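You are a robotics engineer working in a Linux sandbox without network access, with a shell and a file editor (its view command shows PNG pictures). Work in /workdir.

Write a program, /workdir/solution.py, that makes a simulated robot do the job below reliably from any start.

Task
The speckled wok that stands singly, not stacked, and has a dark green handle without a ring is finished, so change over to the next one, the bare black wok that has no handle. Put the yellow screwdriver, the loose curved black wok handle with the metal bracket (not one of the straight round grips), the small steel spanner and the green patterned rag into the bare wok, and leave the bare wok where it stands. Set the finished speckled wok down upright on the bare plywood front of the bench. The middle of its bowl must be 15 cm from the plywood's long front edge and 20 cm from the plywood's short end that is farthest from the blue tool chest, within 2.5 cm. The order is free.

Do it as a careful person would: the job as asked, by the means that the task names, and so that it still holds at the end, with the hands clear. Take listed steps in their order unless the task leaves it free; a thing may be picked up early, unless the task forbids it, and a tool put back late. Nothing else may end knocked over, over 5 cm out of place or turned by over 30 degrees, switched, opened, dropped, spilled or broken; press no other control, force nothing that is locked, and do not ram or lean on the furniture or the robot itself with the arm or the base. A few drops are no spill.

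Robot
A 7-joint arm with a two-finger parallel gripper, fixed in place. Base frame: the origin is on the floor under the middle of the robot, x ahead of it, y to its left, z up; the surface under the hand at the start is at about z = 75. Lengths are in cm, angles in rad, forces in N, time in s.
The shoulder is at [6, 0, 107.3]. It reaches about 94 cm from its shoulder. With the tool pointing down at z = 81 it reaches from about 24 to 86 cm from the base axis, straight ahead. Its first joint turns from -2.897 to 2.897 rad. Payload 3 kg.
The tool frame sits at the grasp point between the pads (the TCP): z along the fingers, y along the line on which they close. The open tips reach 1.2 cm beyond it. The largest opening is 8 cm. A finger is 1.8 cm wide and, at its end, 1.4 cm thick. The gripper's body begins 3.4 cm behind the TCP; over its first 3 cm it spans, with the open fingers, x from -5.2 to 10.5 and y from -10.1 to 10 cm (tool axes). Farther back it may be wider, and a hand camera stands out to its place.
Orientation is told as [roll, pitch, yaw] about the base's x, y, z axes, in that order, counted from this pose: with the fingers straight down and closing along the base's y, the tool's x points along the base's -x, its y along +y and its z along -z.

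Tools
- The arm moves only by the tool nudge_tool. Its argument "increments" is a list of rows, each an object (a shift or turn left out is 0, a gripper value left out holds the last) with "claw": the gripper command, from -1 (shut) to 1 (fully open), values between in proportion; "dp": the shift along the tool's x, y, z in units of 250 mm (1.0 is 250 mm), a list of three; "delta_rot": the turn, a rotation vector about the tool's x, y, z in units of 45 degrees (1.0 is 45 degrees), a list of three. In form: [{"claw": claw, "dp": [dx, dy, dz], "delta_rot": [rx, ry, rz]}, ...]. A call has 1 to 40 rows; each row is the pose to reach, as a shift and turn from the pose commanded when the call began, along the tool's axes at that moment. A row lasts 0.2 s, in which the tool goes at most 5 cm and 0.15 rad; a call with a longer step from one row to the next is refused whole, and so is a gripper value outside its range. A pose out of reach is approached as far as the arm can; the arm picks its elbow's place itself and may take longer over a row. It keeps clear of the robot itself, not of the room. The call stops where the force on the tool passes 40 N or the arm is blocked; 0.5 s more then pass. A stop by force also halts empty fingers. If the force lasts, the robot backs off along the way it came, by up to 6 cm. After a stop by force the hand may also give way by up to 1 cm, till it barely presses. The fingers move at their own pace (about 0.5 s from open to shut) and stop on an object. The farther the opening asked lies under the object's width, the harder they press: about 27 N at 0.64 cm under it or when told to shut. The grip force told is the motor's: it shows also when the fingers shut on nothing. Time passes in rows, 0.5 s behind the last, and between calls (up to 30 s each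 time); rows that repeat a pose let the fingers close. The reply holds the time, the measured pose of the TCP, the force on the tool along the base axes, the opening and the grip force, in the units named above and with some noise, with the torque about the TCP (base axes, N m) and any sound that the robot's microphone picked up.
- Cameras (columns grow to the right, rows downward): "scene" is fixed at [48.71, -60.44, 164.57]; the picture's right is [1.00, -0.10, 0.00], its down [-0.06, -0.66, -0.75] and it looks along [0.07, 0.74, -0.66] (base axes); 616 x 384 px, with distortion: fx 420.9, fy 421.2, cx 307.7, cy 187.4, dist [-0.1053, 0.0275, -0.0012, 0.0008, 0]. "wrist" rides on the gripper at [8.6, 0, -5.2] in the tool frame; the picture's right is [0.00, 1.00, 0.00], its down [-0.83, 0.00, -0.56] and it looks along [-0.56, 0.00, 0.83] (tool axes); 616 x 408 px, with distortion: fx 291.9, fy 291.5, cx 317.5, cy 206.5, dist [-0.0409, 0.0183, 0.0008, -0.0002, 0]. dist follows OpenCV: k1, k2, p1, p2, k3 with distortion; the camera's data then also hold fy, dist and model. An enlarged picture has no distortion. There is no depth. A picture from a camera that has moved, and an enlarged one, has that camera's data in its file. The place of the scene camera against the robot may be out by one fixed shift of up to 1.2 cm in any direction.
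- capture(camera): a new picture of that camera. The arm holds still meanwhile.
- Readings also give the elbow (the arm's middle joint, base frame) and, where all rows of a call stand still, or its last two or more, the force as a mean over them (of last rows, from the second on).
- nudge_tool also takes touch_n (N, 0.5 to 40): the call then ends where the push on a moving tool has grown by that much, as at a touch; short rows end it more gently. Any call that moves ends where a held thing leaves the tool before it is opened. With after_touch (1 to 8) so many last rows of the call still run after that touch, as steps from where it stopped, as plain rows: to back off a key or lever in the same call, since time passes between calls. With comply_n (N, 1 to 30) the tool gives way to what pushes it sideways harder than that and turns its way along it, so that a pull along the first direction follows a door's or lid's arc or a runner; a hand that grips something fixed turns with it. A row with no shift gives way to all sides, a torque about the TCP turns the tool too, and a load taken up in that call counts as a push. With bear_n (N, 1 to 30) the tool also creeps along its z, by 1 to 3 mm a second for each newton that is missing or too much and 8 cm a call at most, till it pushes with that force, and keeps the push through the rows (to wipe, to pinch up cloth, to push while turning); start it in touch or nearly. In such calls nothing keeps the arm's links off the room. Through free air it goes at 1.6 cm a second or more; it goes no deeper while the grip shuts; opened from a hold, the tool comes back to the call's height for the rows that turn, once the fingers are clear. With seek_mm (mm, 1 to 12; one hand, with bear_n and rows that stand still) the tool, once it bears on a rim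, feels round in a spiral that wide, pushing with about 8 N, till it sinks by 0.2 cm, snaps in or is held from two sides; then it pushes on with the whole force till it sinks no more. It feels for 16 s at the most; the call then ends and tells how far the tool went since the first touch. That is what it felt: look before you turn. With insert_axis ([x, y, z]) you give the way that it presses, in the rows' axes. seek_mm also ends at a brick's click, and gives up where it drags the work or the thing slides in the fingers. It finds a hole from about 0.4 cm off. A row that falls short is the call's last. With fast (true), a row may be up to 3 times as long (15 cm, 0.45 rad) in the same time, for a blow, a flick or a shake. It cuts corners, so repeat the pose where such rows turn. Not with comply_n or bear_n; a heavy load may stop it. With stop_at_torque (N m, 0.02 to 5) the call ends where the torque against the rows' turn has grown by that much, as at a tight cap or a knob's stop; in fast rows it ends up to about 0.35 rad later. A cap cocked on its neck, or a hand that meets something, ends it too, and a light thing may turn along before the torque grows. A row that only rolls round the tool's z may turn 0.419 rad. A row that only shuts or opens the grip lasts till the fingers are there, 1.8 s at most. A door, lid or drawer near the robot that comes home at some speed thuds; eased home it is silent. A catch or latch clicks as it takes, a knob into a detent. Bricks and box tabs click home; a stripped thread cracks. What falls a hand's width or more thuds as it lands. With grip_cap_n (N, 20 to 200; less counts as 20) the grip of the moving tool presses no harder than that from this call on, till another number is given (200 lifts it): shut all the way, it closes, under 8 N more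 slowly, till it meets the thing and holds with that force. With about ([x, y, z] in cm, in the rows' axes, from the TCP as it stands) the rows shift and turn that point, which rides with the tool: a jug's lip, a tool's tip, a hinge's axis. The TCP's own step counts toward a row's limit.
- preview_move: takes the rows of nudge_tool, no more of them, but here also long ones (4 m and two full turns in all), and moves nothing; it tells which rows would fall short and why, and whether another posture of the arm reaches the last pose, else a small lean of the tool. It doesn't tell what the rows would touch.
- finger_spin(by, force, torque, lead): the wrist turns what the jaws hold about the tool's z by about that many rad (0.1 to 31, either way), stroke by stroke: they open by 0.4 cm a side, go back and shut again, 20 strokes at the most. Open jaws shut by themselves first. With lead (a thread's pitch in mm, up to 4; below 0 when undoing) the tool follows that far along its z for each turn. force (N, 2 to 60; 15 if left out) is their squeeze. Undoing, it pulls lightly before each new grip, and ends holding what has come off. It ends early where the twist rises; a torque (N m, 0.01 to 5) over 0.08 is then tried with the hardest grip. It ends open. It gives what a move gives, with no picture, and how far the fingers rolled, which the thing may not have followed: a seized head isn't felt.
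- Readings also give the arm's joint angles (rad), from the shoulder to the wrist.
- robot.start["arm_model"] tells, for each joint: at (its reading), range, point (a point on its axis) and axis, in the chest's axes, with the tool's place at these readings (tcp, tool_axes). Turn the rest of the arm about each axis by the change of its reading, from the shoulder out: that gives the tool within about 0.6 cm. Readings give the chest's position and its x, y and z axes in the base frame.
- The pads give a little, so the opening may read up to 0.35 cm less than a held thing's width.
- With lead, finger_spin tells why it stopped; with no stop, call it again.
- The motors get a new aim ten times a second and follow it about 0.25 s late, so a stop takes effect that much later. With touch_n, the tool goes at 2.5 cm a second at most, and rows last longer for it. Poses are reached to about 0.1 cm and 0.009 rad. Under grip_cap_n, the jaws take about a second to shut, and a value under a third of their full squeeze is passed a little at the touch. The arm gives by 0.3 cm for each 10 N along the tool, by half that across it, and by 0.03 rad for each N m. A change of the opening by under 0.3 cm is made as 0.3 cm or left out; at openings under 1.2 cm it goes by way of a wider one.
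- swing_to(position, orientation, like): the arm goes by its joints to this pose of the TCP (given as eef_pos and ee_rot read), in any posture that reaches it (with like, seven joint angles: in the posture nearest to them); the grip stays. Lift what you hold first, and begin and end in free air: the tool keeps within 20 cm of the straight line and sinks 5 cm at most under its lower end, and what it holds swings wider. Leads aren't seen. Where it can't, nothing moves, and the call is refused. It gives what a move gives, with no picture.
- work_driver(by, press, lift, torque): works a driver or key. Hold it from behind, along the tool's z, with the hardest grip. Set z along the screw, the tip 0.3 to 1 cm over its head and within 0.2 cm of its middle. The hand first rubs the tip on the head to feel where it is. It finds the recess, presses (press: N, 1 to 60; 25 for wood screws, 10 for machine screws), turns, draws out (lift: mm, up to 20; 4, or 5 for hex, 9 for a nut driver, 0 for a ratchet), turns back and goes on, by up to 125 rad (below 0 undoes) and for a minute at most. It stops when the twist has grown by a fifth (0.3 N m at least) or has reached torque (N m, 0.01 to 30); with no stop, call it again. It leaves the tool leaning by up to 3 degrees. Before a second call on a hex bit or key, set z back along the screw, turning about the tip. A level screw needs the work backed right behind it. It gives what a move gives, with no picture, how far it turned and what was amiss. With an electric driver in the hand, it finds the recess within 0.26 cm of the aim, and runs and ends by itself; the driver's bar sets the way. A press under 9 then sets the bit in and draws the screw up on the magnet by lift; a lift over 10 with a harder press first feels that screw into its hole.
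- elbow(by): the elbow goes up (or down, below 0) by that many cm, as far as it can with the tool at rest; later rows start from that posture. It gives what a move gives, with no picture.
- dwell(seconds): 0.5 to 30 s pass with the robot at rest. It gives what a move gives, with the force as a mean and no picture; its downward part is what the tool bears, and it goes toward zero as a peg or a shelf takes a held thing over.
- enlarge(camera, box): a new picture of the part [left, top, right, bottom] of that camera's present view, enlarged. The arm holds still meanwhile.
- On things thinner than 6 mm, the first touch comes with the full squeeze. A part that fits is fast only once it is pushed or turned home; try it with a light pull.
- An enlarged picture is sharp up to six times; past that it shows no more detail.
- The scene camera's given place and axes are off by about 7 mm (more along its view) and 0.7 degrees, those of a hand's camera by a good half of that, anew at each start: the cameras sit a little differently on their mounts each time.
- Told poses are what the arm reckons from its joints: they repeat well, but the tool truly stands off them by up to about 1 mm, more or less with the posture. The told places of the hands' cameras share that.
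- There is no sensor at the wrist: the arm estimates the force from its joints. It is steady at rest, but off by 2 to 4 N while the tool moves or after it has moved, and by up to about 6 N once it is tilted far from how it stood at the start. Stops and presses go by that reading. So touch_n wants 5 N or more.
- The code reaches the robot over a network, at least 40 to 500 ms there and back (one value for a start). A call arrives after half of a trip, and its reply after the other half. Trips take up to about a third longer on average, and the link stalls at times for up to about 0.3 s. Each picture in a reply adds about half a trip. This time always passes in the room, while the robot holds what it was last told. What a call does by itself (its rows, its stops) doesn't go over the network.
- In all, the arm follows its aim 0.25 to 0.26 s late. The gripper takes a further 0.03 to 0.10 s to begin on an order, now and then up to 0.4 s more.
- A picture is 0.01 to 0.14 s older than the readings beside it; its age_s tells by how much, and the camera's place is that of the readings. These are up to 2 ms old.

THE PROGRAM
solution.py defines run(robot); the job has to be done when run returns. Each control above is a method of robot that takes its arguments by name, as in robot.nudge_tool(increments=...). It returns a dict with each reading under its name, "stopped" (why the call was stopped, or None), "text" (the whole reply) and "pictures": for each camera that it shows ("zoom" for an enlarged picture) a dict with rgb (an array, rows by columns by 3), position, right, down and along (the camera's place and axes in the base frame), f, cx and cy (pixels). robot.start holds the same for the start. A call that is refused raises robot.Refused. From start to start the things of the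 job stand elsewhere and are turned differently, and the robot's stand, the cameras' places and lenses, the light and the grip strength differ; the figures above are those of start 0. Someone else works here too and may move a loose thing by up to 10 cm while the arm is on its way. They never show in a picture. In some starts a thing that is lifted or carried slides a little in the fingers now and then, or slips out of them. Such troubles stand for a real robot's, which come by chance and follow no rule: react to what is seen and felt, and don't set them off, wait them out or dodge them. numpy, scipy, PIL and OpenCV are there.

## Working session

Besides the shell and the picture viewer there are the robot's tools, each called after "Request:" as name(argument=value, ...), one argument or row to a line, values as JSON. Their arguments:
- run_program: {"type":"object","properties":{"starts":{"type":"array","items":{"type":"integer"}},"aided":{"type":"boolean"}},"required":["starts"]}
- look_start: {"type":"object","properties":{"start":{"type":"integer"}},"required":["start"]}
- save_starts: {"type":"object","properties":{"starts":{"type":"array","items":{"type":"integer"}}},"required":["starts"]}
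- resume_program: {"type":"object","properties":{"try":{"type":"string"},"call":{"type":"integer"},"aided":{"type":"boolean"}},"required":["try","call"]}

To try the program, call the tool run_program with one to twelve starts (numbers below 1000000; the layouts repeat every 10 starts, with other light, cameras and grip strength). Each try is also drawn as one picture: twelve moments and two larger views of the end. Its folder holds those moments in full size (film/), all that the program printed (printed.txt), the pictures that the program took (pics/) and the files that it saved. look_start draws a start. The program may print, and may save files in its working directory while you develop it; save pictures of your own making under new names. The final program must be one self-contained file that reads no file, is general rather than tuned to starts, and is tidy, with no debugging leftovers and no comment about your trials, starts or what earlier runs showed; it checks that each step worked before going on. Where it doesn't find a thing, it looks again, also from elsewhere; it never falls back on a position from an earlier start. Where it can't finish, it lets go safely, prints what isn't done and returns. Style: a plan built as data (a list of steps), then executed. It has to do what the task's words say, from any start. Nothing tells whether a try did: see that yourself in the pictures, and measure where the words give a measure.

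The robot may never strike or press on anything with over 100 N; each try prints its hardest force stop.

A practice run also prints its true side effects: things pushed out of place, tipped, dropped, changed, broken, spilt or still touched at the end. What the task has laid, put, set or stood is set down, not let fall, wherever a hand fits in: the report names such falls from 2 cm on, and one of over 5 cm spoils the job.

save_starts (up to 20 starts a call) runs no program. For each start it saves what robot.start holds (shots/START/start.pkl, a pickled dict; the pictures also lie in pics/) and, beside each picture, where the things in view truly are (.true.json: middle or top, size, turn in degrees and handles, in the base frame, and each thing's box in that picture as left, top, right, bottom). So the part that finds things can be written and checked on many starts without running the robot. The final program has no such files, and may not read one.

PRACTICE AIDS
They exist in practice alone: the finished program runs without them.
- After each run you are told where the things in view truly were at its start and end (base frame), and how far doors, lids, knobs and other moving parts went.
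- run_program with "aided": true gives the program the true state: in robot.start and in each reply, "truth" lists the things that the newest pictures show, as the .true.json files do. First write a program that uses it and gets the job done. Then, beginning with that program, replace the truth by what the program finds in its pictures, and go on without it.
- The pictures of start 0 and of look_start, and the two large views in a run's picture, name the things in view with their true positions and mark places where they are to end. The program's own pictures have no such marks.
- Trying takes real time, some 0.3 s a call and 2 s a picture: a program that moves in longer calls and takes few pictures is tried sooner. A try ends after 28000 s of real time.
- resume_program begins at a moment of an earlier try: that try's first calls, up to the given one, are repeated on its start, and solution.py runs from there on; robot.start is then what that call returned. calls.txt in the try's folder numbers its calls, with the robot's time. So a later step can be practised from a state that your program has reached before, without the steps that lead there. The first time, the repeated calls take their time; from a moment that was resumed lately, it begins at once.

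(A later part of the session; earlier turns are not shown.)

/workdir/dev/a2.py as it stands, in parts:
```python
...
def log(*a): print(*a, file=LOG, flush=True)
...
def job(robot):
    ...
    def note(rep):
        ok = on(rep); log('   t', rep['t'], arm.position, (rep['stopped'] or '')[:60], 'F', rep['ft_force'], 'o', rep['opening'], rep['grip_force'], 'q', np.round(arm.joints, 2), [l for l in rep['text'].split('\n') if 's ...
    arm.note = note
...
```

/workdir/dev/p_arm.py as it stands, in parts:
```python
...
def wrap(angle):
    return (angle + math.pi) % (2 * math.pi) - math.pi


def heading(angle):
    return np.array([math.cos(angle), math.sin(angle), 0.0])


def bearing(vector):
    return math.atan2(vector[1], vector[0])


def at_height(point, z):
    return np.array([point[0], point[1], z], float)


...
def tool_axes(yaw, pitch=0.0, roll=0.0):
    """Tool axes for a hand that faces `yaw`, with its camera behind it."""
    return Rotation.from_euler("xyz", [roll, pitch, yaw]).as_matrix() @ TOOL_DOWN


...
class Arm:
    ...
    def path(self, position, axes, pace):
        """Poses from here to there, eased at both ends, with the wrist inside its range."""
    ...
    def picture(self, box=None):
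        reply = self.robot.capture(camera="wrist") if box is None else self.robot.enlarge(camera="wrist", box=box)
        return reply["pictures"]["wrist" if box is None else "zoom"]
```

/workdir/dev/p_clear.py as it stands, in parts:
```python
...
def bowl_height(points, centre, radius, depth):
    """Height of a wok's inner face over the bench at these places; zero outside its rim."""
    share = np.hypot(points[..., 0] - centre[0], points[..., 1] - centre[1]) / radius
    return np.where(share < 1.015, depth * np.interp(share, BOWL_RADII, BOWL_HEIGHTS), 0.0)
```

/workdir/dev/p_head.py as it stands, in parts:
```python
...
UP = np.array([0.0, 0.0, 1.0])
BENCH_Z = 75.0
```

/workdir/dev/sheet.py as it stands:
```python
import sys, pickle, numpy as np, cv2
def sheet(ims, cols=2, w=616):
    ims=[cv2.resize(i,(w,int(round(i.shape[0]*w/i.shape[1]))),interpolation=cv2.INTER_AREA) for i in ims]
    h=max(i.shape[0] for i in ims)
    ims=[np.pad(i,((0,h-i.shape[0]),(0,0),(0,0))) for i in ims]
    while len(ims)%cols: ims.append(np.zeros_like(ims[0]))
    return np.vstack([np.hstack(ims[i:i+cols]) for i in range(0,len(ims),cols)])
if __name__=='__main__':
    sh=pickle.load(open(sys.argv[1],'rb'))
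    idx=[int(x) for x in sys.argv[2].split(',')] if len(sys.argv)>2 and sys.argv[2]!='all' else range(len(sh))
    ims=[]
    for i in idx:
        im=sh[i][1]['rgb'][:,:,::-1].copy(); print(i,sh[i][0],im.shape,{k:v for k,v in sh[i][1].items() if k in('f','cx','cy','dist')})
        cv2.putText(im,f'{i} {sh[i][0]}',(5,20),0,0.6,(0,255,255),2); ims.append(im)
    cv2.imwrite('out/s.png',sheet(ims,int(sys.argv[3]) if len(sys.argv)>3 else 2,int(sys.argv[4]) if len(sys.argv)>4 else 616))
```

View /workdir/out/s.png

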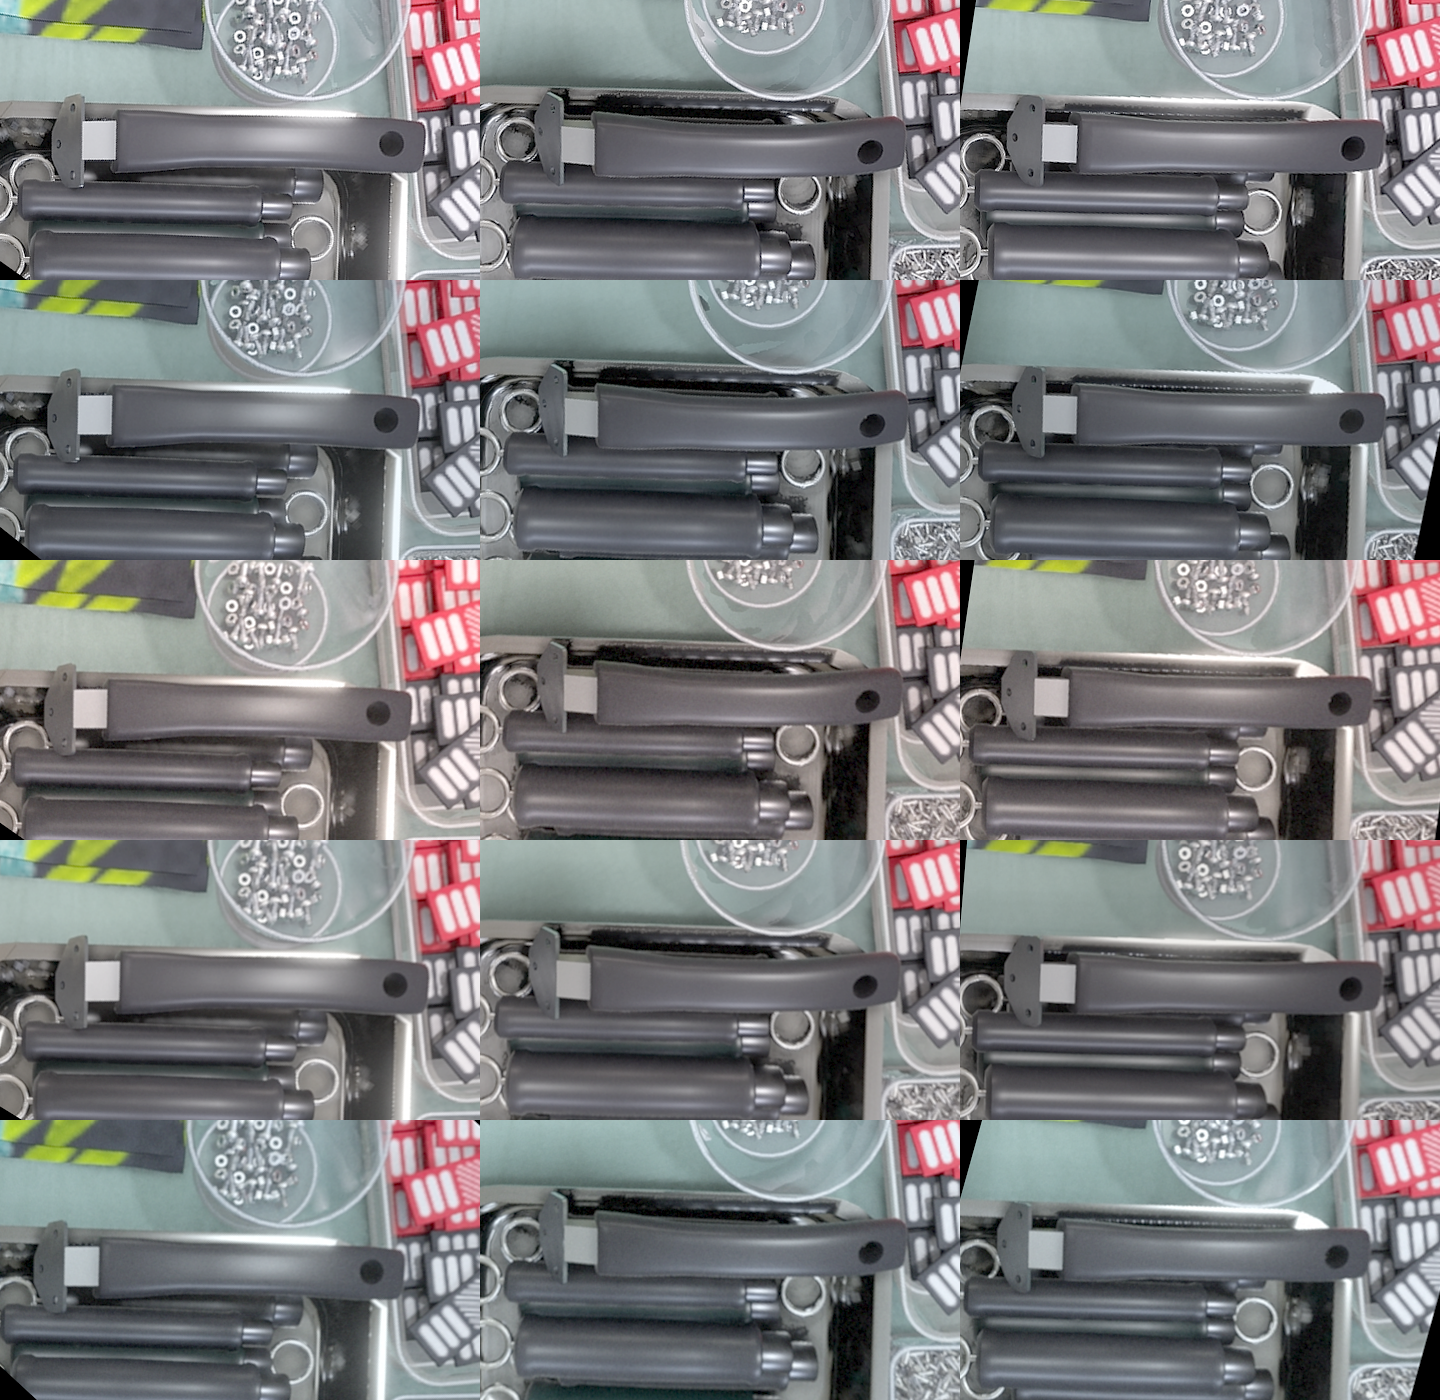

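```bash
cd /workdir
cat > dev/p_view.py <<'E'


# ------------------------------------------------------------------ pictures

class Patch:
    """A level grid of places on or over the bench."""

    def __init__(self, centre, reach, cell, turn=0.0):
        self.centre, self.cell, self.turn = at_height(centre, 0.0), cell, turn
        self.along, self.across = heading(turn), heading(turn + math.pi / 2)
        self.half = np.round(np.broadcast_to(reach, 2) / cell).astype(int)
        rows, columns = np.indices(2 * self.half[::-1] + 1)
        self.points = self.place(columns, rows)
        self.shape = rows.shape

    def place(self, column, row, z=0.0):
        return (self.centre + z * UP + np.multiply.outer(np.subtract(column, self.half[0]) * self.cell, self.along)
                + np.multiply.outer(np.subtract(row, self.half[1]) * self.cell, self.across))

    def cells(self, points):
        """Column and row of these places."""
        offset = points - self.centre
        return offset @ self.along / self.cell + self.half[0], offset @ self.across / self.cell + self.half[1]


class Mount:
    """The hand camera's errors: how it sits on the hand, and its colour cast."""

    def __init__(self):
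        self.error = np.zeros(6)
        self.cast = np.zeros(3, np.float32)


class View:
    """One picture of the hand camera, with the fingers masked out."""

    def __init__(self, picture, tcp, tool, opening, mount):
        self.picture, self.mount = picture, mount
        self.told = np.array([picture["right"], picture["down"], picture["along"]], float).T
        self.logs = np.log(picture["rgb"].astype(np.float32) + 12.0)
        self.grey = np.log(picture["rgb"].astype(np.float32).mean(axis=2) + 12.0)
        self.free = np.ones(self.grey.shape, np.float32)
        pad = [(x, y, z) for x in (-1.1, 1.1) for y in (-0.3, 1.6) for z in (-1.2, 1.45)]
        stem = [(x, y, z) for x in (-1.3, 1.3) for y, z in ((0.2, -0.6), (1.8, -0.2), (0.4, -3.2), (3.0, -3.0))]
        for side in (-1, 1):
            for part in (pad, stem):
                corners = (np.array(part) + [0, opening / 2, 0]) * [1, side, 1]
                outline = cv2.convexHull(self.project(tcp + corners @ tool.T).astype(np.int32))
                cv2.fillConvexPoly(self.free, outline, 0.0)

    def pose(self, error=None):
        error = self.mount.error if error is None else error
        return self.picture["position"] + self.told @ error[:3], self.told @ cv2.Rodrigues(error[3:])[0]

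    def distort(self, x, y):
        k1, k2, p1, p2, k3 = self.picture.get("dist", np.zeros(5))
        r2 = x * x + y * y
        gain = 1 + r2 * (k1 + r2 * (k2 + r2 * k3))
        return (x * gain + 2 * p1 * x * y + p2 * (r2 + 2 * x * x),
                y * gain + p1 * (r2 + 2 * y * y) + 2 * p2 * x * y)

    def project(self, points):
        position, axes = self.pose()
        local = (points - position) @ axes
        depth = np.maximum(local[..., 2], 1e-3)
        x, y = self.distort(np.clip(local[..., 0] / depth, -3, 3), np.clip(local[..., 1] / depth, -3, 3))
        f = self.picture["f"]
        return np.stack([self.picture["cx"] + f * x, self.picture["cy"] + self.picture.get("fy", f) * y], axis=-1)

    def rays(self, pixels):
        """Lines of sight through these pixels, in the camera's own axes."""
        f = self.picture["f"]
        seen = (np.asarray(pixels, float) - [self.picture["cx"], self.picture["cy"]]) / [f, self.picture.get("fy", f)]
        true = seen.copy()
        for _ in range(4):
            true += seen - np.stack(self.distort(true[..., 0], true[..., 1]), axis=-1)
        return np.concatenate([true, np.ones_like(true[..., :1])], axis=-1)

    def on_level(self, rays, z, error=None):
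        position, axes = self.pose(error)
        rays = rays @ axes.T
        return position + rays * ((z - position[2]) / rays[..., 2])[..., None]

    def sample(self, image, points):
        """The image's values at these places (rows by columns by 3), and which of them are in sight."""
        pixels = self.project(points).astype(np.float32)
        values = cv2.remap(image, pixels, None, cv2.INTER_LINEAR, borderMode=cv2.BORDER_REPLICATE)
        return values, cv2.remap(self.free, pixels, None, cv2.INTER_LINEAR) > 0.99

    def level(self, image, patch, z):
        """The image laid onto a patch at height z, smoothed to the patch's cells."""
        size = patch.cell * self.picture["f"] / np.linalg.norm(self.pose()[0] - at_height(patch.centre, z))
        if size > 1.5:
            image = cv2.GaussianBlur(image, (0, 0), 0.4 * size)
        return self.sample(image, patch.points + z * UP)

    def tints(self):
        """Red against green and blue against green, as logarithms, free of the colour cast."""
        logs = cv2.GaussianBlur(self.logs, (0, 0), 0.8) - self.mount.cast
        return logs[..., 0] - logs[..., 1], logs[..., 2] - logs[..., 1]


def slopes(image, sigma):
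    return (ndimage.gaussian_filter(image, sigma, order=(0, 1)), ndimage.gaussian_filter(image, sigma, order=(1, 0)))


def correlate(image, kernel):
    return cv2.filter2D(image.astype(np.float32), -1, kernel.astype(np.float32), borderType=cv2.BORDER_CONSTANT)


def peaks(score, spacing, least):
    """Row and column of the score's local maxima, best first."""
    found = np.argwhere((score == ndimage.maximum_filter(score, spacing)) & (score > least))
    return sorted(map(tuple, found), key=lambda cell: -score[cell])
E
cat > dev/p_wok.py <<'E'


# ---------------------------------------------------------------------- woks

BARE_SIZE = (14.9, 8.2)
SPECKLED_SIZE = (15.9, 8.8)


class Wok:
    """A wok's rim: its middle, radius and height over the bench."""

    def __init__(self, centre, radius, depth):
        self.centre, self.radius, self.depth = at_height(centre, 0.0), radius, depth
        self.handle = None

    def ring(self, angles, radii, z=None):
        spokes = np.column_stack([np.cos(angles), np.sin(angles), np.zeros(len(angles))])
        return at_height(self.centre, BENCH_Z + self.depth if z is None else z) + spokes[:, None] * np.reshape(radii, (-1, 1))

    def height(self, points):
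        return bowl_height(points, self.centre, self.radius, self.depth)


def rim_candidates(views, patch, size):
    """Middles of dark discs of this wok's size, best first."""
    radius, depth = size
    reach = int(radius / patch.cell) + 3
    y, x = np.mgrid[-reach:reach + 1, -reach:reach + 1] * patch.cell
    spoke = np.maximum(np.hypot(x, y), 1e-6)
    ring = np.exp(-0.5 * ((spoke - radius) / 0.45) ** 2)
    ring /= ring.sum()
    votes, weight = np.zeros(patch.shape), np.zeros(patch.shape)
    for view in views:
        grey, seen = view.level(view.grey, patch, BENCH_Z + depth)
        seen = ndimage.binary_erosion(seen, iterations=2)
        gx, gy = slopes(grey, 1.2)
        scale = seen / (np.hypot(gx, gy) + 0.05)
        votes += correlate(gx * scale, ring * x / spoke) + correlate(gy * scale, ring * y / spoke)
        weight += correlate(seen, ring)
    score = votes / (weight + 0.4)
    return [patch.place(column, row) for row, column in peaks(score, int(12 / patch.cell), 0.2)[:4]]


def rim_rays(view, wok, span):
    """Lines of sight to the wok's rim, where the dark bowl ends within `span` of its expected place."""
    angles = np.linspace(0, 2 * math.pi, 120, endpoint=False)
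    radii = wok.radius + np.arange(-span - 0.4, span + 0.41, 0.04)
    points = wok.ring(angles, radii)
    grey, seen = view.sample(view.grey, points)
    rise = ndimage.gaussian_filter1d(grey, 2.0, axis=1, order=1)[:, 10:-10] / 0.04
    crest = (rise == ndimage.maximum_filter1d(rise, 7, axis=1)) & (rise > np.maximum(0.8, 0.45 * rise.max(axis=1))[:, None])
    crest[:, [0, -1]] = False
    good = seen.all(axis=1) & crest.any(axis=1)
    return view.rays(view.project(points[good, 10 + crest[good].argmax(axis=1)]).reshape(-1, 2))


def rim_misses(view, rays, centre, radius, z, error=None):
    points = view.on_level(rays, z, error)
    return np.hypot(points[:, 0] - centre[0], points[:, 1] - centre[1]) - radius


def fit_rim(views, centre, size, free_height=False):
    """Fit a rim of about this size; returns the wok and the share of its rim that was found, or None."""
    wok = Wok(centre, *size)
    for span in (1.4, 0.7, 0.45):
        edges = [(view, rim_rays(view, wok, span)) for view in views]
        edges = [(view, rays) for view, rays in edges if len(rays) >= 15]
        if sum(len(rays) for _, rays in edges) < 45:
            return None

        def misses(x):
            return np.concatenate([rim_misses(view, rays, x, x[2], BENCH_Z + x[3]) for view, rays in edges]
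                                  + [[(x[3] - size[1]) * (0.1 if free_height else 30.0)]])

        x = optimize.least_squares(misses, [*wok.centre[:2], wok.radius, wok.depth], loss="cauchy", f_scale=span / 4).x
        wok = Wok(x, x[2], x[3])
    ring = wok.ring(np.linspace(0, 2 * math.pi, 120, endpoint=False), [wok.radius - 0.9, wok.radius + 0.9])
    in_sight = sum(view.sample(view.grey, ring)[1].all(axis=1).sum() for view, _ in edges)
    return wok, (np.abs(misses(x)) < 0.25).sum() / max(in_sight, 60)


def calibrate(mount, views, woks):
    """Find how the camera sits on the hand, from the same rims seen in differently turned views."""
    for span in (1.3, 0.6, 0.4):
        edges = [(index, view, rim_rays(view, wok, span)) for index, wok in enumerate(woks) for view in views]
        edges = [edge for edge in edges if len(edge[2]) >= 25]

        def misses(x):
            rims = x[6:].reshape(-1, 3)
            return np.concatenate([rim_misses(view, rays, rims[i], rims[i, 2], BENCH_Z + woks[i].depth, x[:6])
                                   for i, view, rays in edges] + [x[:3] / 3.0, x[3:6] / 0.05])

        guess = np.concatenate([mount.error] + [[*wok.centre[:2], wok.radius] for wok in woks])
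        x = optimize.least_squares(misses, guess, loss="soft_l1", f_scale=span / 6, x_scale=np.where(np.isin(np.arange(len(guess)), (3, 4, 5)), 0.02, 1.0)).x
        mount.error = x[:6]
        for wok, rim in zip(woks, x[6:].reshape(-1, 3)):
            wok.centre, wok.radius = at_height(rim, 0.0), rim[2]
    return float(np.median(np.abs(misses(x))))
E
cat > dev/off.py <<'E'
import pickle, glob, sys, time
sys.path.insert(0, '/workdir/dev')
from sheet import sheet
PARTS = [p for p in ('head','arm','clear','view','wok','bench','things','handle') if glob.glob(f'/workdir/dev/p_{p}.py')]
exec(compile(''.join(open(f'/workdir/dev/p_{p}.py').read() for p in PARTS), 'parts', 'exec'))
np.set_printoptions(precision=2, suppress=True, linewidth=160)
class Run:
    def __init__(s, d):
        s.dir = d; s.shots = pickle.load(open(d + '/shots.pkl', 'rb')); s.mount = Mount()
    def view(s, i, opening=8):
        x = s.shots[i]; v = View(x[1], x[3], x[4], x[5] if len(x) > 5 else opening, s.mount); v.name = x[0]; v.truth = x[2]; v.index = i; return v
    def views(s, *names, upto=999, frm=0): return [s.view(i) for i, x in enumerate(s.shots) if x[0] in names and frm <= i < upto]
    def true(s, name, frm=0):
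        for x in s.shots[frm:]:
            for t in x[2] or []:
                if t['name'] == name: return t
def runs(pat='010_*'): return [Run(d) for d in sorted(glob.glob('/workdir/runs/' + pat))]
E
cat > dev/t_wok.py <<'E'
from off import *
for r in runs():
    t0=time.time()
    sw = r.views('sweep'); patch = Patch((50, 0), (60, 110), 0.6)
    print(r.dir[-7:], 'true', r.true('bare wok')['centre'], r.true('speckled wok')['centre'])
    allv = r.views('sweep','end','chest','woks')
    for size in (BARE_SIZE, SPECKLED_SIZE):
        for c in rim_candidates(sw, patch, size):
            f = fit_rim(allv, c, size)
            print('   ', size, c[:2], f and (f[0].centre[:2], round(f[0].radius,2), round(f[1],2)))
    woks = [fit_rim(allv, r.true(n)['centre'], s)[0] for n, s in (('bare wok', BARE_SIZE), ('speckled wok', SPECKLED_SIZE))]
    res = calibrate(r.mount, allv, woks)
    print('  cal', round(res,3), r.mount.error[:3], np.degrees(r.mount.error[3:]), [(w.centre[:2] - r.true(n)['centre'][:2], round(w.radius,2)) for w, n in zip(woks, ('bare wok','speckled wok'))], round(time.time()-t0,1))
E
cd dev; python3 t_wok.py | sed 's/np.float64//g; s/array//g'
```

```text
_start1 true [44.9, 22.3, 79.1] [45.2, 66.1, 79.4]
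    (14.9, 8.2) [45.2 22.2] (([45.1 , 22.61]), (14.86), (0.8))
    (14.9, 8.2) [45.2 66. ] (([45.14, 66.54]), (15.8), (0.79))
    (14.9, 8.2) [83.6 52.8] None
    (14.9, 8.2) [3.8 9.6] None
    (15.9, 8.8) [44.6 66.6] (([45.14, 66.53]), (15.79), (0.78))
    (15.9, 8.8) [45.2 22.8] (([45.09, 22.61]), (14.86), (0.79))
    (15.9, 8.8) [3.2 8.4] None
    (15.9, 8.8) [84.2 52.8] None
  cal 0.041 [ 0.24 -0.39  0.1 ] [-0.11 -0.44  0.39] [(([ 0.12, -0.09]), (14.83)), (([ 0.06, -0.03]), (15.78))] 0.8
_start2 true [22.3, -37.8, 79.1] [66.1, -38.1, 79.4]
    (14.9, 8.2) [ 23.  -37.2] (([ 22.39, -37.84]), (14.86), (0.8))
    (14.9, 8.2) [ 66.2 -37.8] (([ 66.48, -37.91]), (15.81), (0.9))
    (14.9, 8.2) [ 89.  -21.6] None
    (14.9, 8.2) [ 96.2 -22.8] (([ 98.46, -23.26]), (16.02), (0.4))
    (15.9, 8.8) [ 66.2 -37.8] (([ 66.44, -37.87]), (15.78), (0.87))
    (15.9, 8.8) [ 22.4 -36. ] (([ 22.39, -37.84]), (14.86), (0.8))
    (15.9, 8.8) [ 96.8 -22.8] (([ 98.41, -23.14]), (16.32), (0.55))
    (15.9, 8.8) [ 89.6 -22.2] None
  cal 0.042 [-0.05 -0.42  0.12] [-0.26 -0.21  0.01] [(([-0.07, -0.12]), (14.85)), (([0.11, 0.03]), (15.76))] 0.8
_start4 true [47.5, -11.0, 79.1] [78.7, 19.8, 79.4]
    (14.9, 8.2) [ 47.  -10.8] (([ 47.3 , -10.88]), (14.66), (0.82))
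    (14.9, 8.2) [78.2 19.2] (([78.51, 19.8 ]), (15.7), (0.96))
    (14.9, 8.2) [82.4 48. ] None
    (14.9, 8.2) [ 81.2 -75. ] None
    (15.9, 8.8) [77.6 20.4] (([78.55, 19.79]), (15.73), (0.95))
    (15.9, 8.8) [ 45.8 -10.2] (([ 47.3 , -10.88]), (14.66), (0.82))
    (15.9, 8.8) [83.  47.4] None
    (15.9, 8.8) [ 81.2 -75.6] None
  cal 0.044 [-0.24  0.47 -0.12] [ 0.28 -0.03  0.27] [(([-0.06, -0.15]), (14.74)), (([ 0.12, -0.19]), (15.77))] 0.6
_start6 true [41.4, 25.8, 79.1] [41.6, 69.7, 79.4]
    (14.9, 8.2) [41.  25.8] (([41.6 , 25.84]), (14.73), (0.64))
    (14.9, 8.2) [42.2 69.6] (([41.59, 69.5 ]), (15.56), (0.7))
    (14.9, 8.2) [80.  55.8] None
    (14.9, 8.2) [ 25.4 100.8] (([ 27.08, 103.1 ]), (16.82), (0.47))
    (15.9, 8.8) [41.  25.2] (([41.56, 25.82]), (14.72), (0.65))
    (15.9, 8.8) [41.  70.2] (([41.6 , 69.52]), (15.57), (0.72))
    (15.9, 8.8) [80.6 55.8] None
    (15.9, 8.8) [24.2 93. ] None
  cal 0.036 [ 0.24 -0.19 -0.17] [-0.24  0.04  0.38] [(([-0.07,  0.18]), (14.77)), (([-0.08,  0.11]), (15.66))] 0.6
_start7 true [18.7, -41.4, 79.1] [62.6, -41.6, 79.4]
    (14.9, 8.2) [ 18.8 -40.2] (([ 18.66, -40.47]), (14.62), (0.54))
    (14.9, 8.2) [ 62.  -40.8] (([ 62.03, -41.14]), (15.67), (0.7))
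    (14.9, 8.2) [ 93.2 -25.2] (([ 94.95, -26.36]), (16.05), (0.4))
    (14.9, 8.2) [ 86. -24.] None
    (15.9, 8.8) [ 62.  -40.2] (([ 62.02, -41.12]), (15.65), (0.69))
    (15.9, 8.8) [ 18.2 -39. ] (([ 18.83, -40.37]), (14.48), (0.54))
    (15.9, 8.8) [ 93.2 -26.4] (([ 94.18, -26.52]), (15.63), (0.49))
    (15.9, 8.8) [ 86.6 -24. ] None
  cal 0.044 [-0.13  0.65  0.2 ] [ 0.07 -0.4  -0.05] [(([0.03, 0.11]), (14.74)), (([-0.01, -0.05]), (15.72))] 0.6
```

```bash
cd /workdir
cd dev; cat > t_col.py <<'E'
from off import *
import json
def med(v, P, r=0.6):
    pts = np.array(P, float)[None, None] + np.array([[[dx, dy, 0] for dx in (-r, 0, r)] for dy in (-r, 0, r)])
    val, seen = v.sample(v.logs, pts)
    if not seen.all(): return None
    m = np.median(val.reshape(-1, 3), axis=0); return np.array([m[0]-m[1], m[2]-m[1], m[1]])
for s in range(20):
    d = pickle.load(open(f'../shots/{s}/start.pkl', 'rb')); th = {t['name']: t for c in ('scene', 'wrist') for t in json.load(open(f'../shots/{s}/pics/000_{c}.true.json'))['things']}
    r, p, y = d['ee_rot']; v = View(d['pictures']['wrist'], np.array(d['eef_pos']), tool_axes(y, p, r), 8, Mount())
    t = th['plywood bench front']; U = heading(math.radians(t['yaw'])); V = np.cross(UP, U); o = np.array(t['top'])
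    def many(ps):
        x = [m for m in (med(v, o + u*U + w*V) for u, w in ps) if m is not None]
        return np.median(x, axis=0) if x else np.zeros(3)
    mat = many([(u, 16) for u in range(-50, -15, 4)] + [(u, w) for u in (16, 22) for w in (20, 28, 36)]); ply = many([(u, w) for u in list(range(-55, -18, 4)) + list(range(20, 55, 4)) for w in (-8, 0, 8)])
    f = v.logs[385:400, 60:90].reshape(-1, 3).mean(0)
    yl = med(v, th['screwdriver']['handles'][0], 0.3)
    print(s, 'mat', mat, 'ply', ply, 'fing', np.array([f[0]-f[1], f[2]-f[1], f[1]]), 'yel', yl)
E
python3 t_col.py; python3 - <<'E'
from off import *
ims=[]
for r in runs()[:4]:
    v=r.view(0); im=v.picture['rgb'][:,:,::-1].copy(); im[v.free<0.5,2]=255
    if not ims: ims.append(im)
    else: ims.append(r.views('chest')[0].picture['rgb'][:,:,::-1])
cv2.imwrite('../out/s.png',sheet(ims,2,500))
E
```

```text
0 mat [-0.18  0.01  4.77] ply [ 0.05 -0.15  5.01] fing [-0.02  0.01  5.12] yel [ 0.18 -1.38  4.94]
1 mat [-0.14  0.    5.  ] ply [ 0.08 -0.16  5.17] fing [ 0.01 -0.02  5.21] yel [ 0.21 -1.42  5.02]
2 mat [-0.2   0.01  5.27] ply [ 0.03 -0.17  5.2 ] fing [-0.13  0.05  5.13] yel [ 0.12 -0.92  5.19]
3 mat [-0.15 -0.05  5.13] ply [ 0.09 -0.2   5.03] fing [ 0.02 -0.05  4.92] yel [ 0.19 -1.01  5.02]
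4 mat [-0.08 -0.05  5.23] ply [ 0.14 -0.19  5.22] fing [ 0.07 -0.03  5.32] yel None
5 mat [-0.12 -0.03  5.24] ply [ 0.1  -0.15  5.12] fing [ 0.05 -0.04  5.13] yel None
6 mat [-0.14 -0.03  4.88] ply [ 0.09 -0.18  5.18] fing [ 0.02 -0.03  5.24] yel None
7 mat [-0.24 -0.02  4.97] ply [ 0.02 -0.19  5.33] fing [-0.08  0.03  5.31] yel [ 0.1  -0.69  5.19]
8 mat [-0.19 -0.    5.13] ply [ 0.07 -0.18  5.02] fing [-0.02 -0.    4.98] yel [ 0.17 -0.84  5.1 ]
9 mat [-0.15 -0.02  5.15] ply [ 0.07 -0.16  5.3 ] fing [-0.08  0.06  4.87] yel [ 0.19 -1.28  5.25]
10 mat [-0.18 -0.02  4.97] ply [ 0.05 -0.18  5.2 ] fing [-0.01 -0.05  5.19] yel [ 0.14 -0.81  5.12]
11 mat [-0.2   0.02  5.2 ] ply [ 0.05 -0.15  5.13] fing [-0.01  0.01  5.13] yel None
12 mat [-0.13 -0.05  5.07] ply [ 0.11 -0.22  5.24] fing [-0.02 -0.02  5.12] yel [ 0.24 -1.39  5.07]
13 mat [-0.17 -0.03  4.9 ] ply [ 0.07 -0.16  5.18] fing [ 0.   -0.02  5.  ] yel None
14 mat [-0.13  0.07  5.19] ply [ 0.09 -0.11  5.2 ] fing [0.02 0.07 5.03] yel [ 0.18 -0.81  5.16]
15 mat [-0.1  -0.03  5.17] ply [ 0.11 -0.19  5.36] fing [ 0.07 -0.08  4.98] yel [ 0.24 -1.4   5.26]
16 mat [-0.17 -0.01  5.24] ply [ 0.06 -0.17  5.17] fing [-0.01 -0.01  5.15] yel [ 0.15 -0.69  5.16]
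17 mat [-0.2  -0.02  4.87] ply [ 0.06 -0.2   5.14] fing [-0.04  0.01  4.92] yel [ 0.16 -1.21  5.04]
18 mat [-0.21 -0.02  5.01] ply [ 0.04 -0.21  4.93] fing [-0.03 -0.03  4.91] yel None
19 mat [-0.14 -0.03  4.91] ply [ 0.1  -0.2   5.17] fing [ 0.02 -0.04  5.16] yel None
```

View /workdir/out/s.png

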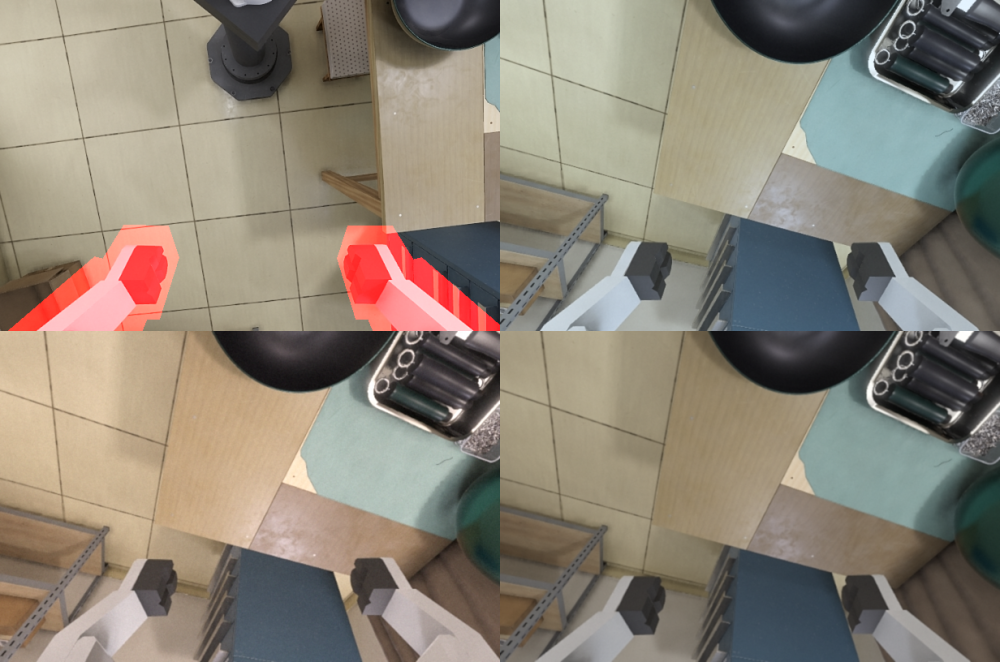

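```bash
cd /workdir/dev; cat > p_bench.py <<'E'


# --------------------------------------------------------------------- bench

MAT_TINT = np.array([-0.16, -0.02])
PLYWOOD_TINT = np.array([0.07, -0.18])


def bench_masks(view, patch):
    """Where this view shows the green mat, and where bare wood."""
    tints, seen = view.level(np.dstack(view.tints() + (view.grey,)), patch, BENCH_Z)
    seen &= tints[..., 2] > 4.2
    return [seen & (np.linalg.norm(tints[..., :2] - tint, axis=2) < 0.13) for tint in (MAT_TINT, PLYWOOD_TINT)], tints


def find_seam(views, patch):
    """The line where the plywood meets the mat: a point on it, and the way to the bench's back."""
    points, mats = [], []
    for view in views:
        (mat, wood), _ = bench_masks(view, patch)
        mat, wood = (ndimage.binary_opening(mask, iterations=2) for mask in (mat, wood))
        points.append(patch.points[ndimage.binary_dilation(mat, iterations=2) & ndimage.binary_dilation(wood, iterations=2)])
        mats.append(patch.points[mat])
    points, mats = np.vstack(points), np.vstack(mats)
    if len(points) < 100:
        return None
    best = (0, 0.0, 0.0)
    for angle in np.arange(0, math.pi, 0.01):
        offsets = np.sort(points @ heading(angle))
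        counts = np.searchsorted(offsets, offsets + 2.0) - np.arange(len(offsets))
        best = max(best, (counts.max(), angle, offsets[counts.argmax()] + 1.0))
    on_line = points[np.abs(points @ heading(best[1]) - best[2]) < 1.5]
    middle = on_line.mean(axis=0)
    along = np.linalg.svd(on_line - middle, full_matrices=False)[2][0]
    if np.ptp(on_line @ along) < 30:
        return None
    back = np.cross(UP, along)
    return middle, back * np.sign(np.median((mats - middle) @ back))


def colour_cast(views, patch):
    """The camera's colour cast, from the mat and the plywood."""
    found = [bench_masks(view, patch) for view in views]
    offsets = [np.median(np.vstack([tints[masks[i]][:, :2] for masks, tints in found]), axis=0) - tint
               for i, tint in enumerate((MAT_TINT, PLYWOOD_TINT))]
    red, blue = np.mean(offsets, axis=0)
    return np.array([red, 0.0, blue], np.float32)


def edge_profile(views, patch, woks):
    """For each column of the patch, the share of its places at which the bench's colour steps."""
    steps, counts = np.zeros(patch.shape[1]), np.zeros(patch.shape[1])
    for view in views:
        values, seen = view.level(np.dstack(view.tints() + (view.grey,)), patch, BENCH_Z)
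        seen &= ~hidden_by(woks, view, patch.points + BENCH_Z * UP)
        seen = ndimage.binary_erosion(seen, np.ones((5, 11)))
        values = cv2.blur(values, (1, 9)) * np.array([3.0, 3.0, 1.0], np.float32)
        near = np.roll(values, -2, axis=1) - np.roll(values, 2, axis=1)
        far = np.roll(values, -5, axis=1) - np.roll(values, 5, axis=1)
        sharp = np.linalg.norm(near, axis=2) - 0.7 * np.linalg.norm(far - near, axis=2)
        steps += (np.clip(sharp / 0.08, 0, 1) * seen).sum(axis=0)
        counts += seen.sum(axis=0)
    return steps / np.maximum(counts, 60)


def hidden_by(woks, view, points):
    """Which of these places on the bench lie behind a wok's bowl."""
    eye, hidden = view.pose()[0], np.zeros(points.shape[:-1], bool)
    for wok in woks:
        for share, rise in ((1.03, 1.0), (0.86, 0.56), (0.6, 0.15)):
            crossing = points + (eye - points) * (wok.depth * rise / (eye[2] - BENCH_Z))
            hidden |= np.linalg.norm(crossing[..., :2] - wok.centre[:2], axis=-1) < wok.radius * share
    return hidden
E
cat > t_bench.py <<'E'
from off import *
def prep(r):
    sw = r.views('sweep'); patch = Patch((50, 0), (60, 110), 0.6)
    allv = r.views('sweep','end','chest','woks')
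    woks = [fit_rim(allv, r.true(n)['centre'], s)[0] for n, s in (('bare wok', BARE_SIZE), ('speckled wok', SPECKLED_SIZE))]
    calibrate(r.mount, allv, woks); r.mount.cast = colour_cast(sw, patch)
    t = r.true('plywood bench front'); r.U = heading(math.radians(t['yaw'])); r.V = np.cross(UP, r.U); r.o = at_height(t['top'], 0)
    r.woks = woks; r.allv = allv; r.patch = patch
if __name__ == '__main__':
  ims = []
  for r in runs():
    prep(r)
    m, back = find_seam(r.allv, r.patch)
    print(r.dir[-7:], r.mount.cast, 'seam v', round((m - r.o) @ r.V, 2), 'angle', round(math.degrees(wrap(bearing(back) - bearing(r.V))), 2))
    im = np.zeros((220, 700, 3), np.uint8)
    for k, (c, reach, d) in enumerate([(r.o - 30*r.U, (35, 28), -back), (r.o - 50*r.U, (35, 11), -np.cross(back, UP))]):
        p = Patch(c, reach, 0.2, bearing(d)); pr = edge_profile(r.allv, p, r.woks)
        x = (p.points[p.half[1]] - r.o) @ (r.V if k == 0 else r.U)
        print('    ', [(round(x[i], 2), round(pr[i], 2)) for (i,) in peaks(pr, 9, 0.25)])
        cv2.polylines(im, [np.column_stack([np.arange(len(pr))*2, 108*(k+1) - pr*100]).astype(np.int32)], False, (0, 255, 255))
    ims.append(im)
  cv2.imwrite('../out/s.png', sheet(ims, 2, 600))
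E
python3 t_bench.py | sed 's/np.float64//g; s/array//g'
```

```text
_start1 [-0.    0.    0.03] seam v 13.88 angle 0.26
     [((13.6), (0.99)), ((-13.8), (0.91)), ((29.6), (0.47)), ((26.4), (0.43)), ((22.4), (0.39)), ((-15.4), (0.35)), ((24.8), (0.35)), ((23.8), (0.35)), ((33.6), (0.34)), ((31.2), (0.33)), ((20.6), (0.32))]
     [((-60.2), (0.98)), ((-79.8), (0.64)), ((-70.0), (0.45)), ((-62.6), (0.29))]
_start2 [-0.05  0.    0.04] seam v 13.79 angle 0.32
     [((-13.8), (0.98)), ((13.6), (0.94)), ((29.6), (0.45)), ((26.4), (0.37)), ((34.0), (0.37)), ((22.4), (0.33)), ((32.2), (0.31)), ((24.8), (0.29)), ((20.6), (0.27))]
     [((-60.2), (0.95)), ((-70.0), (0.48)), ((-31.8), (0.47)), ((-75.6), (0.44))]
_start4 [ 0.07  0.   -0.02] seam v 13.88 angle 0.11
     [((13.6), (1.0)), ((-14.0), (0.97)), ((29.4), (0.47)), ((-29.4), (0.46)), ((26.2), (0.43)), ((22.6), (0.4)), ((33.2), (0.4)), ((24.8), (0.38)), ((-26.2), (0.37)), ((20.6), (0.31)), ((32.0), (0.3)), ((-23.0), (0.29))]
     [((-60.2), (0.94)), ((-69.2), (0.51)), ((-81.0), (0.32)), ((-79.8), (0.32)), ((-62.4), (0.27))]
_start6 [0.01 0.   0.  ] seam v 14.14 angle 0.5
     [((14.0), (1.0)), ((-13.8), (0.9)), ((27.0), (0.46)), ((29.8), (0.45)), ((-15.4), (0.44)), ((22.8), (0.4)), ((25.0), (0.39)), ((33.2), (0.32)), ((20.8), (0.3)), ((5.4), (0.3))]
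     [((-60.6), (1.0)), ((-79.8), (0.66)), ((-78.6), (0.63)), ((-62.8), (0.34)), ((-77.6), (0.34)), ((-27.2), (0.3))]
_start7 [-0.03  0.    0.01] seam v 13.68 angle 0.32
     [((13.8), (1.0)), ((-14.0), (0.98)), ((30.0), (0.46)), ((26.4), (0.44)), ((34.0), (0.33)), ((22.6), (0.32)), ((24.8), (0.32)), ((32.0), (0.31)), ((20.6), (0.29))]
     [((-60.4), (0.94)), ((-79.6), (0.39)), ((-78.4), (0.37)), ((-72.6), (0.32)), ((-70.0), (0.3))]
```

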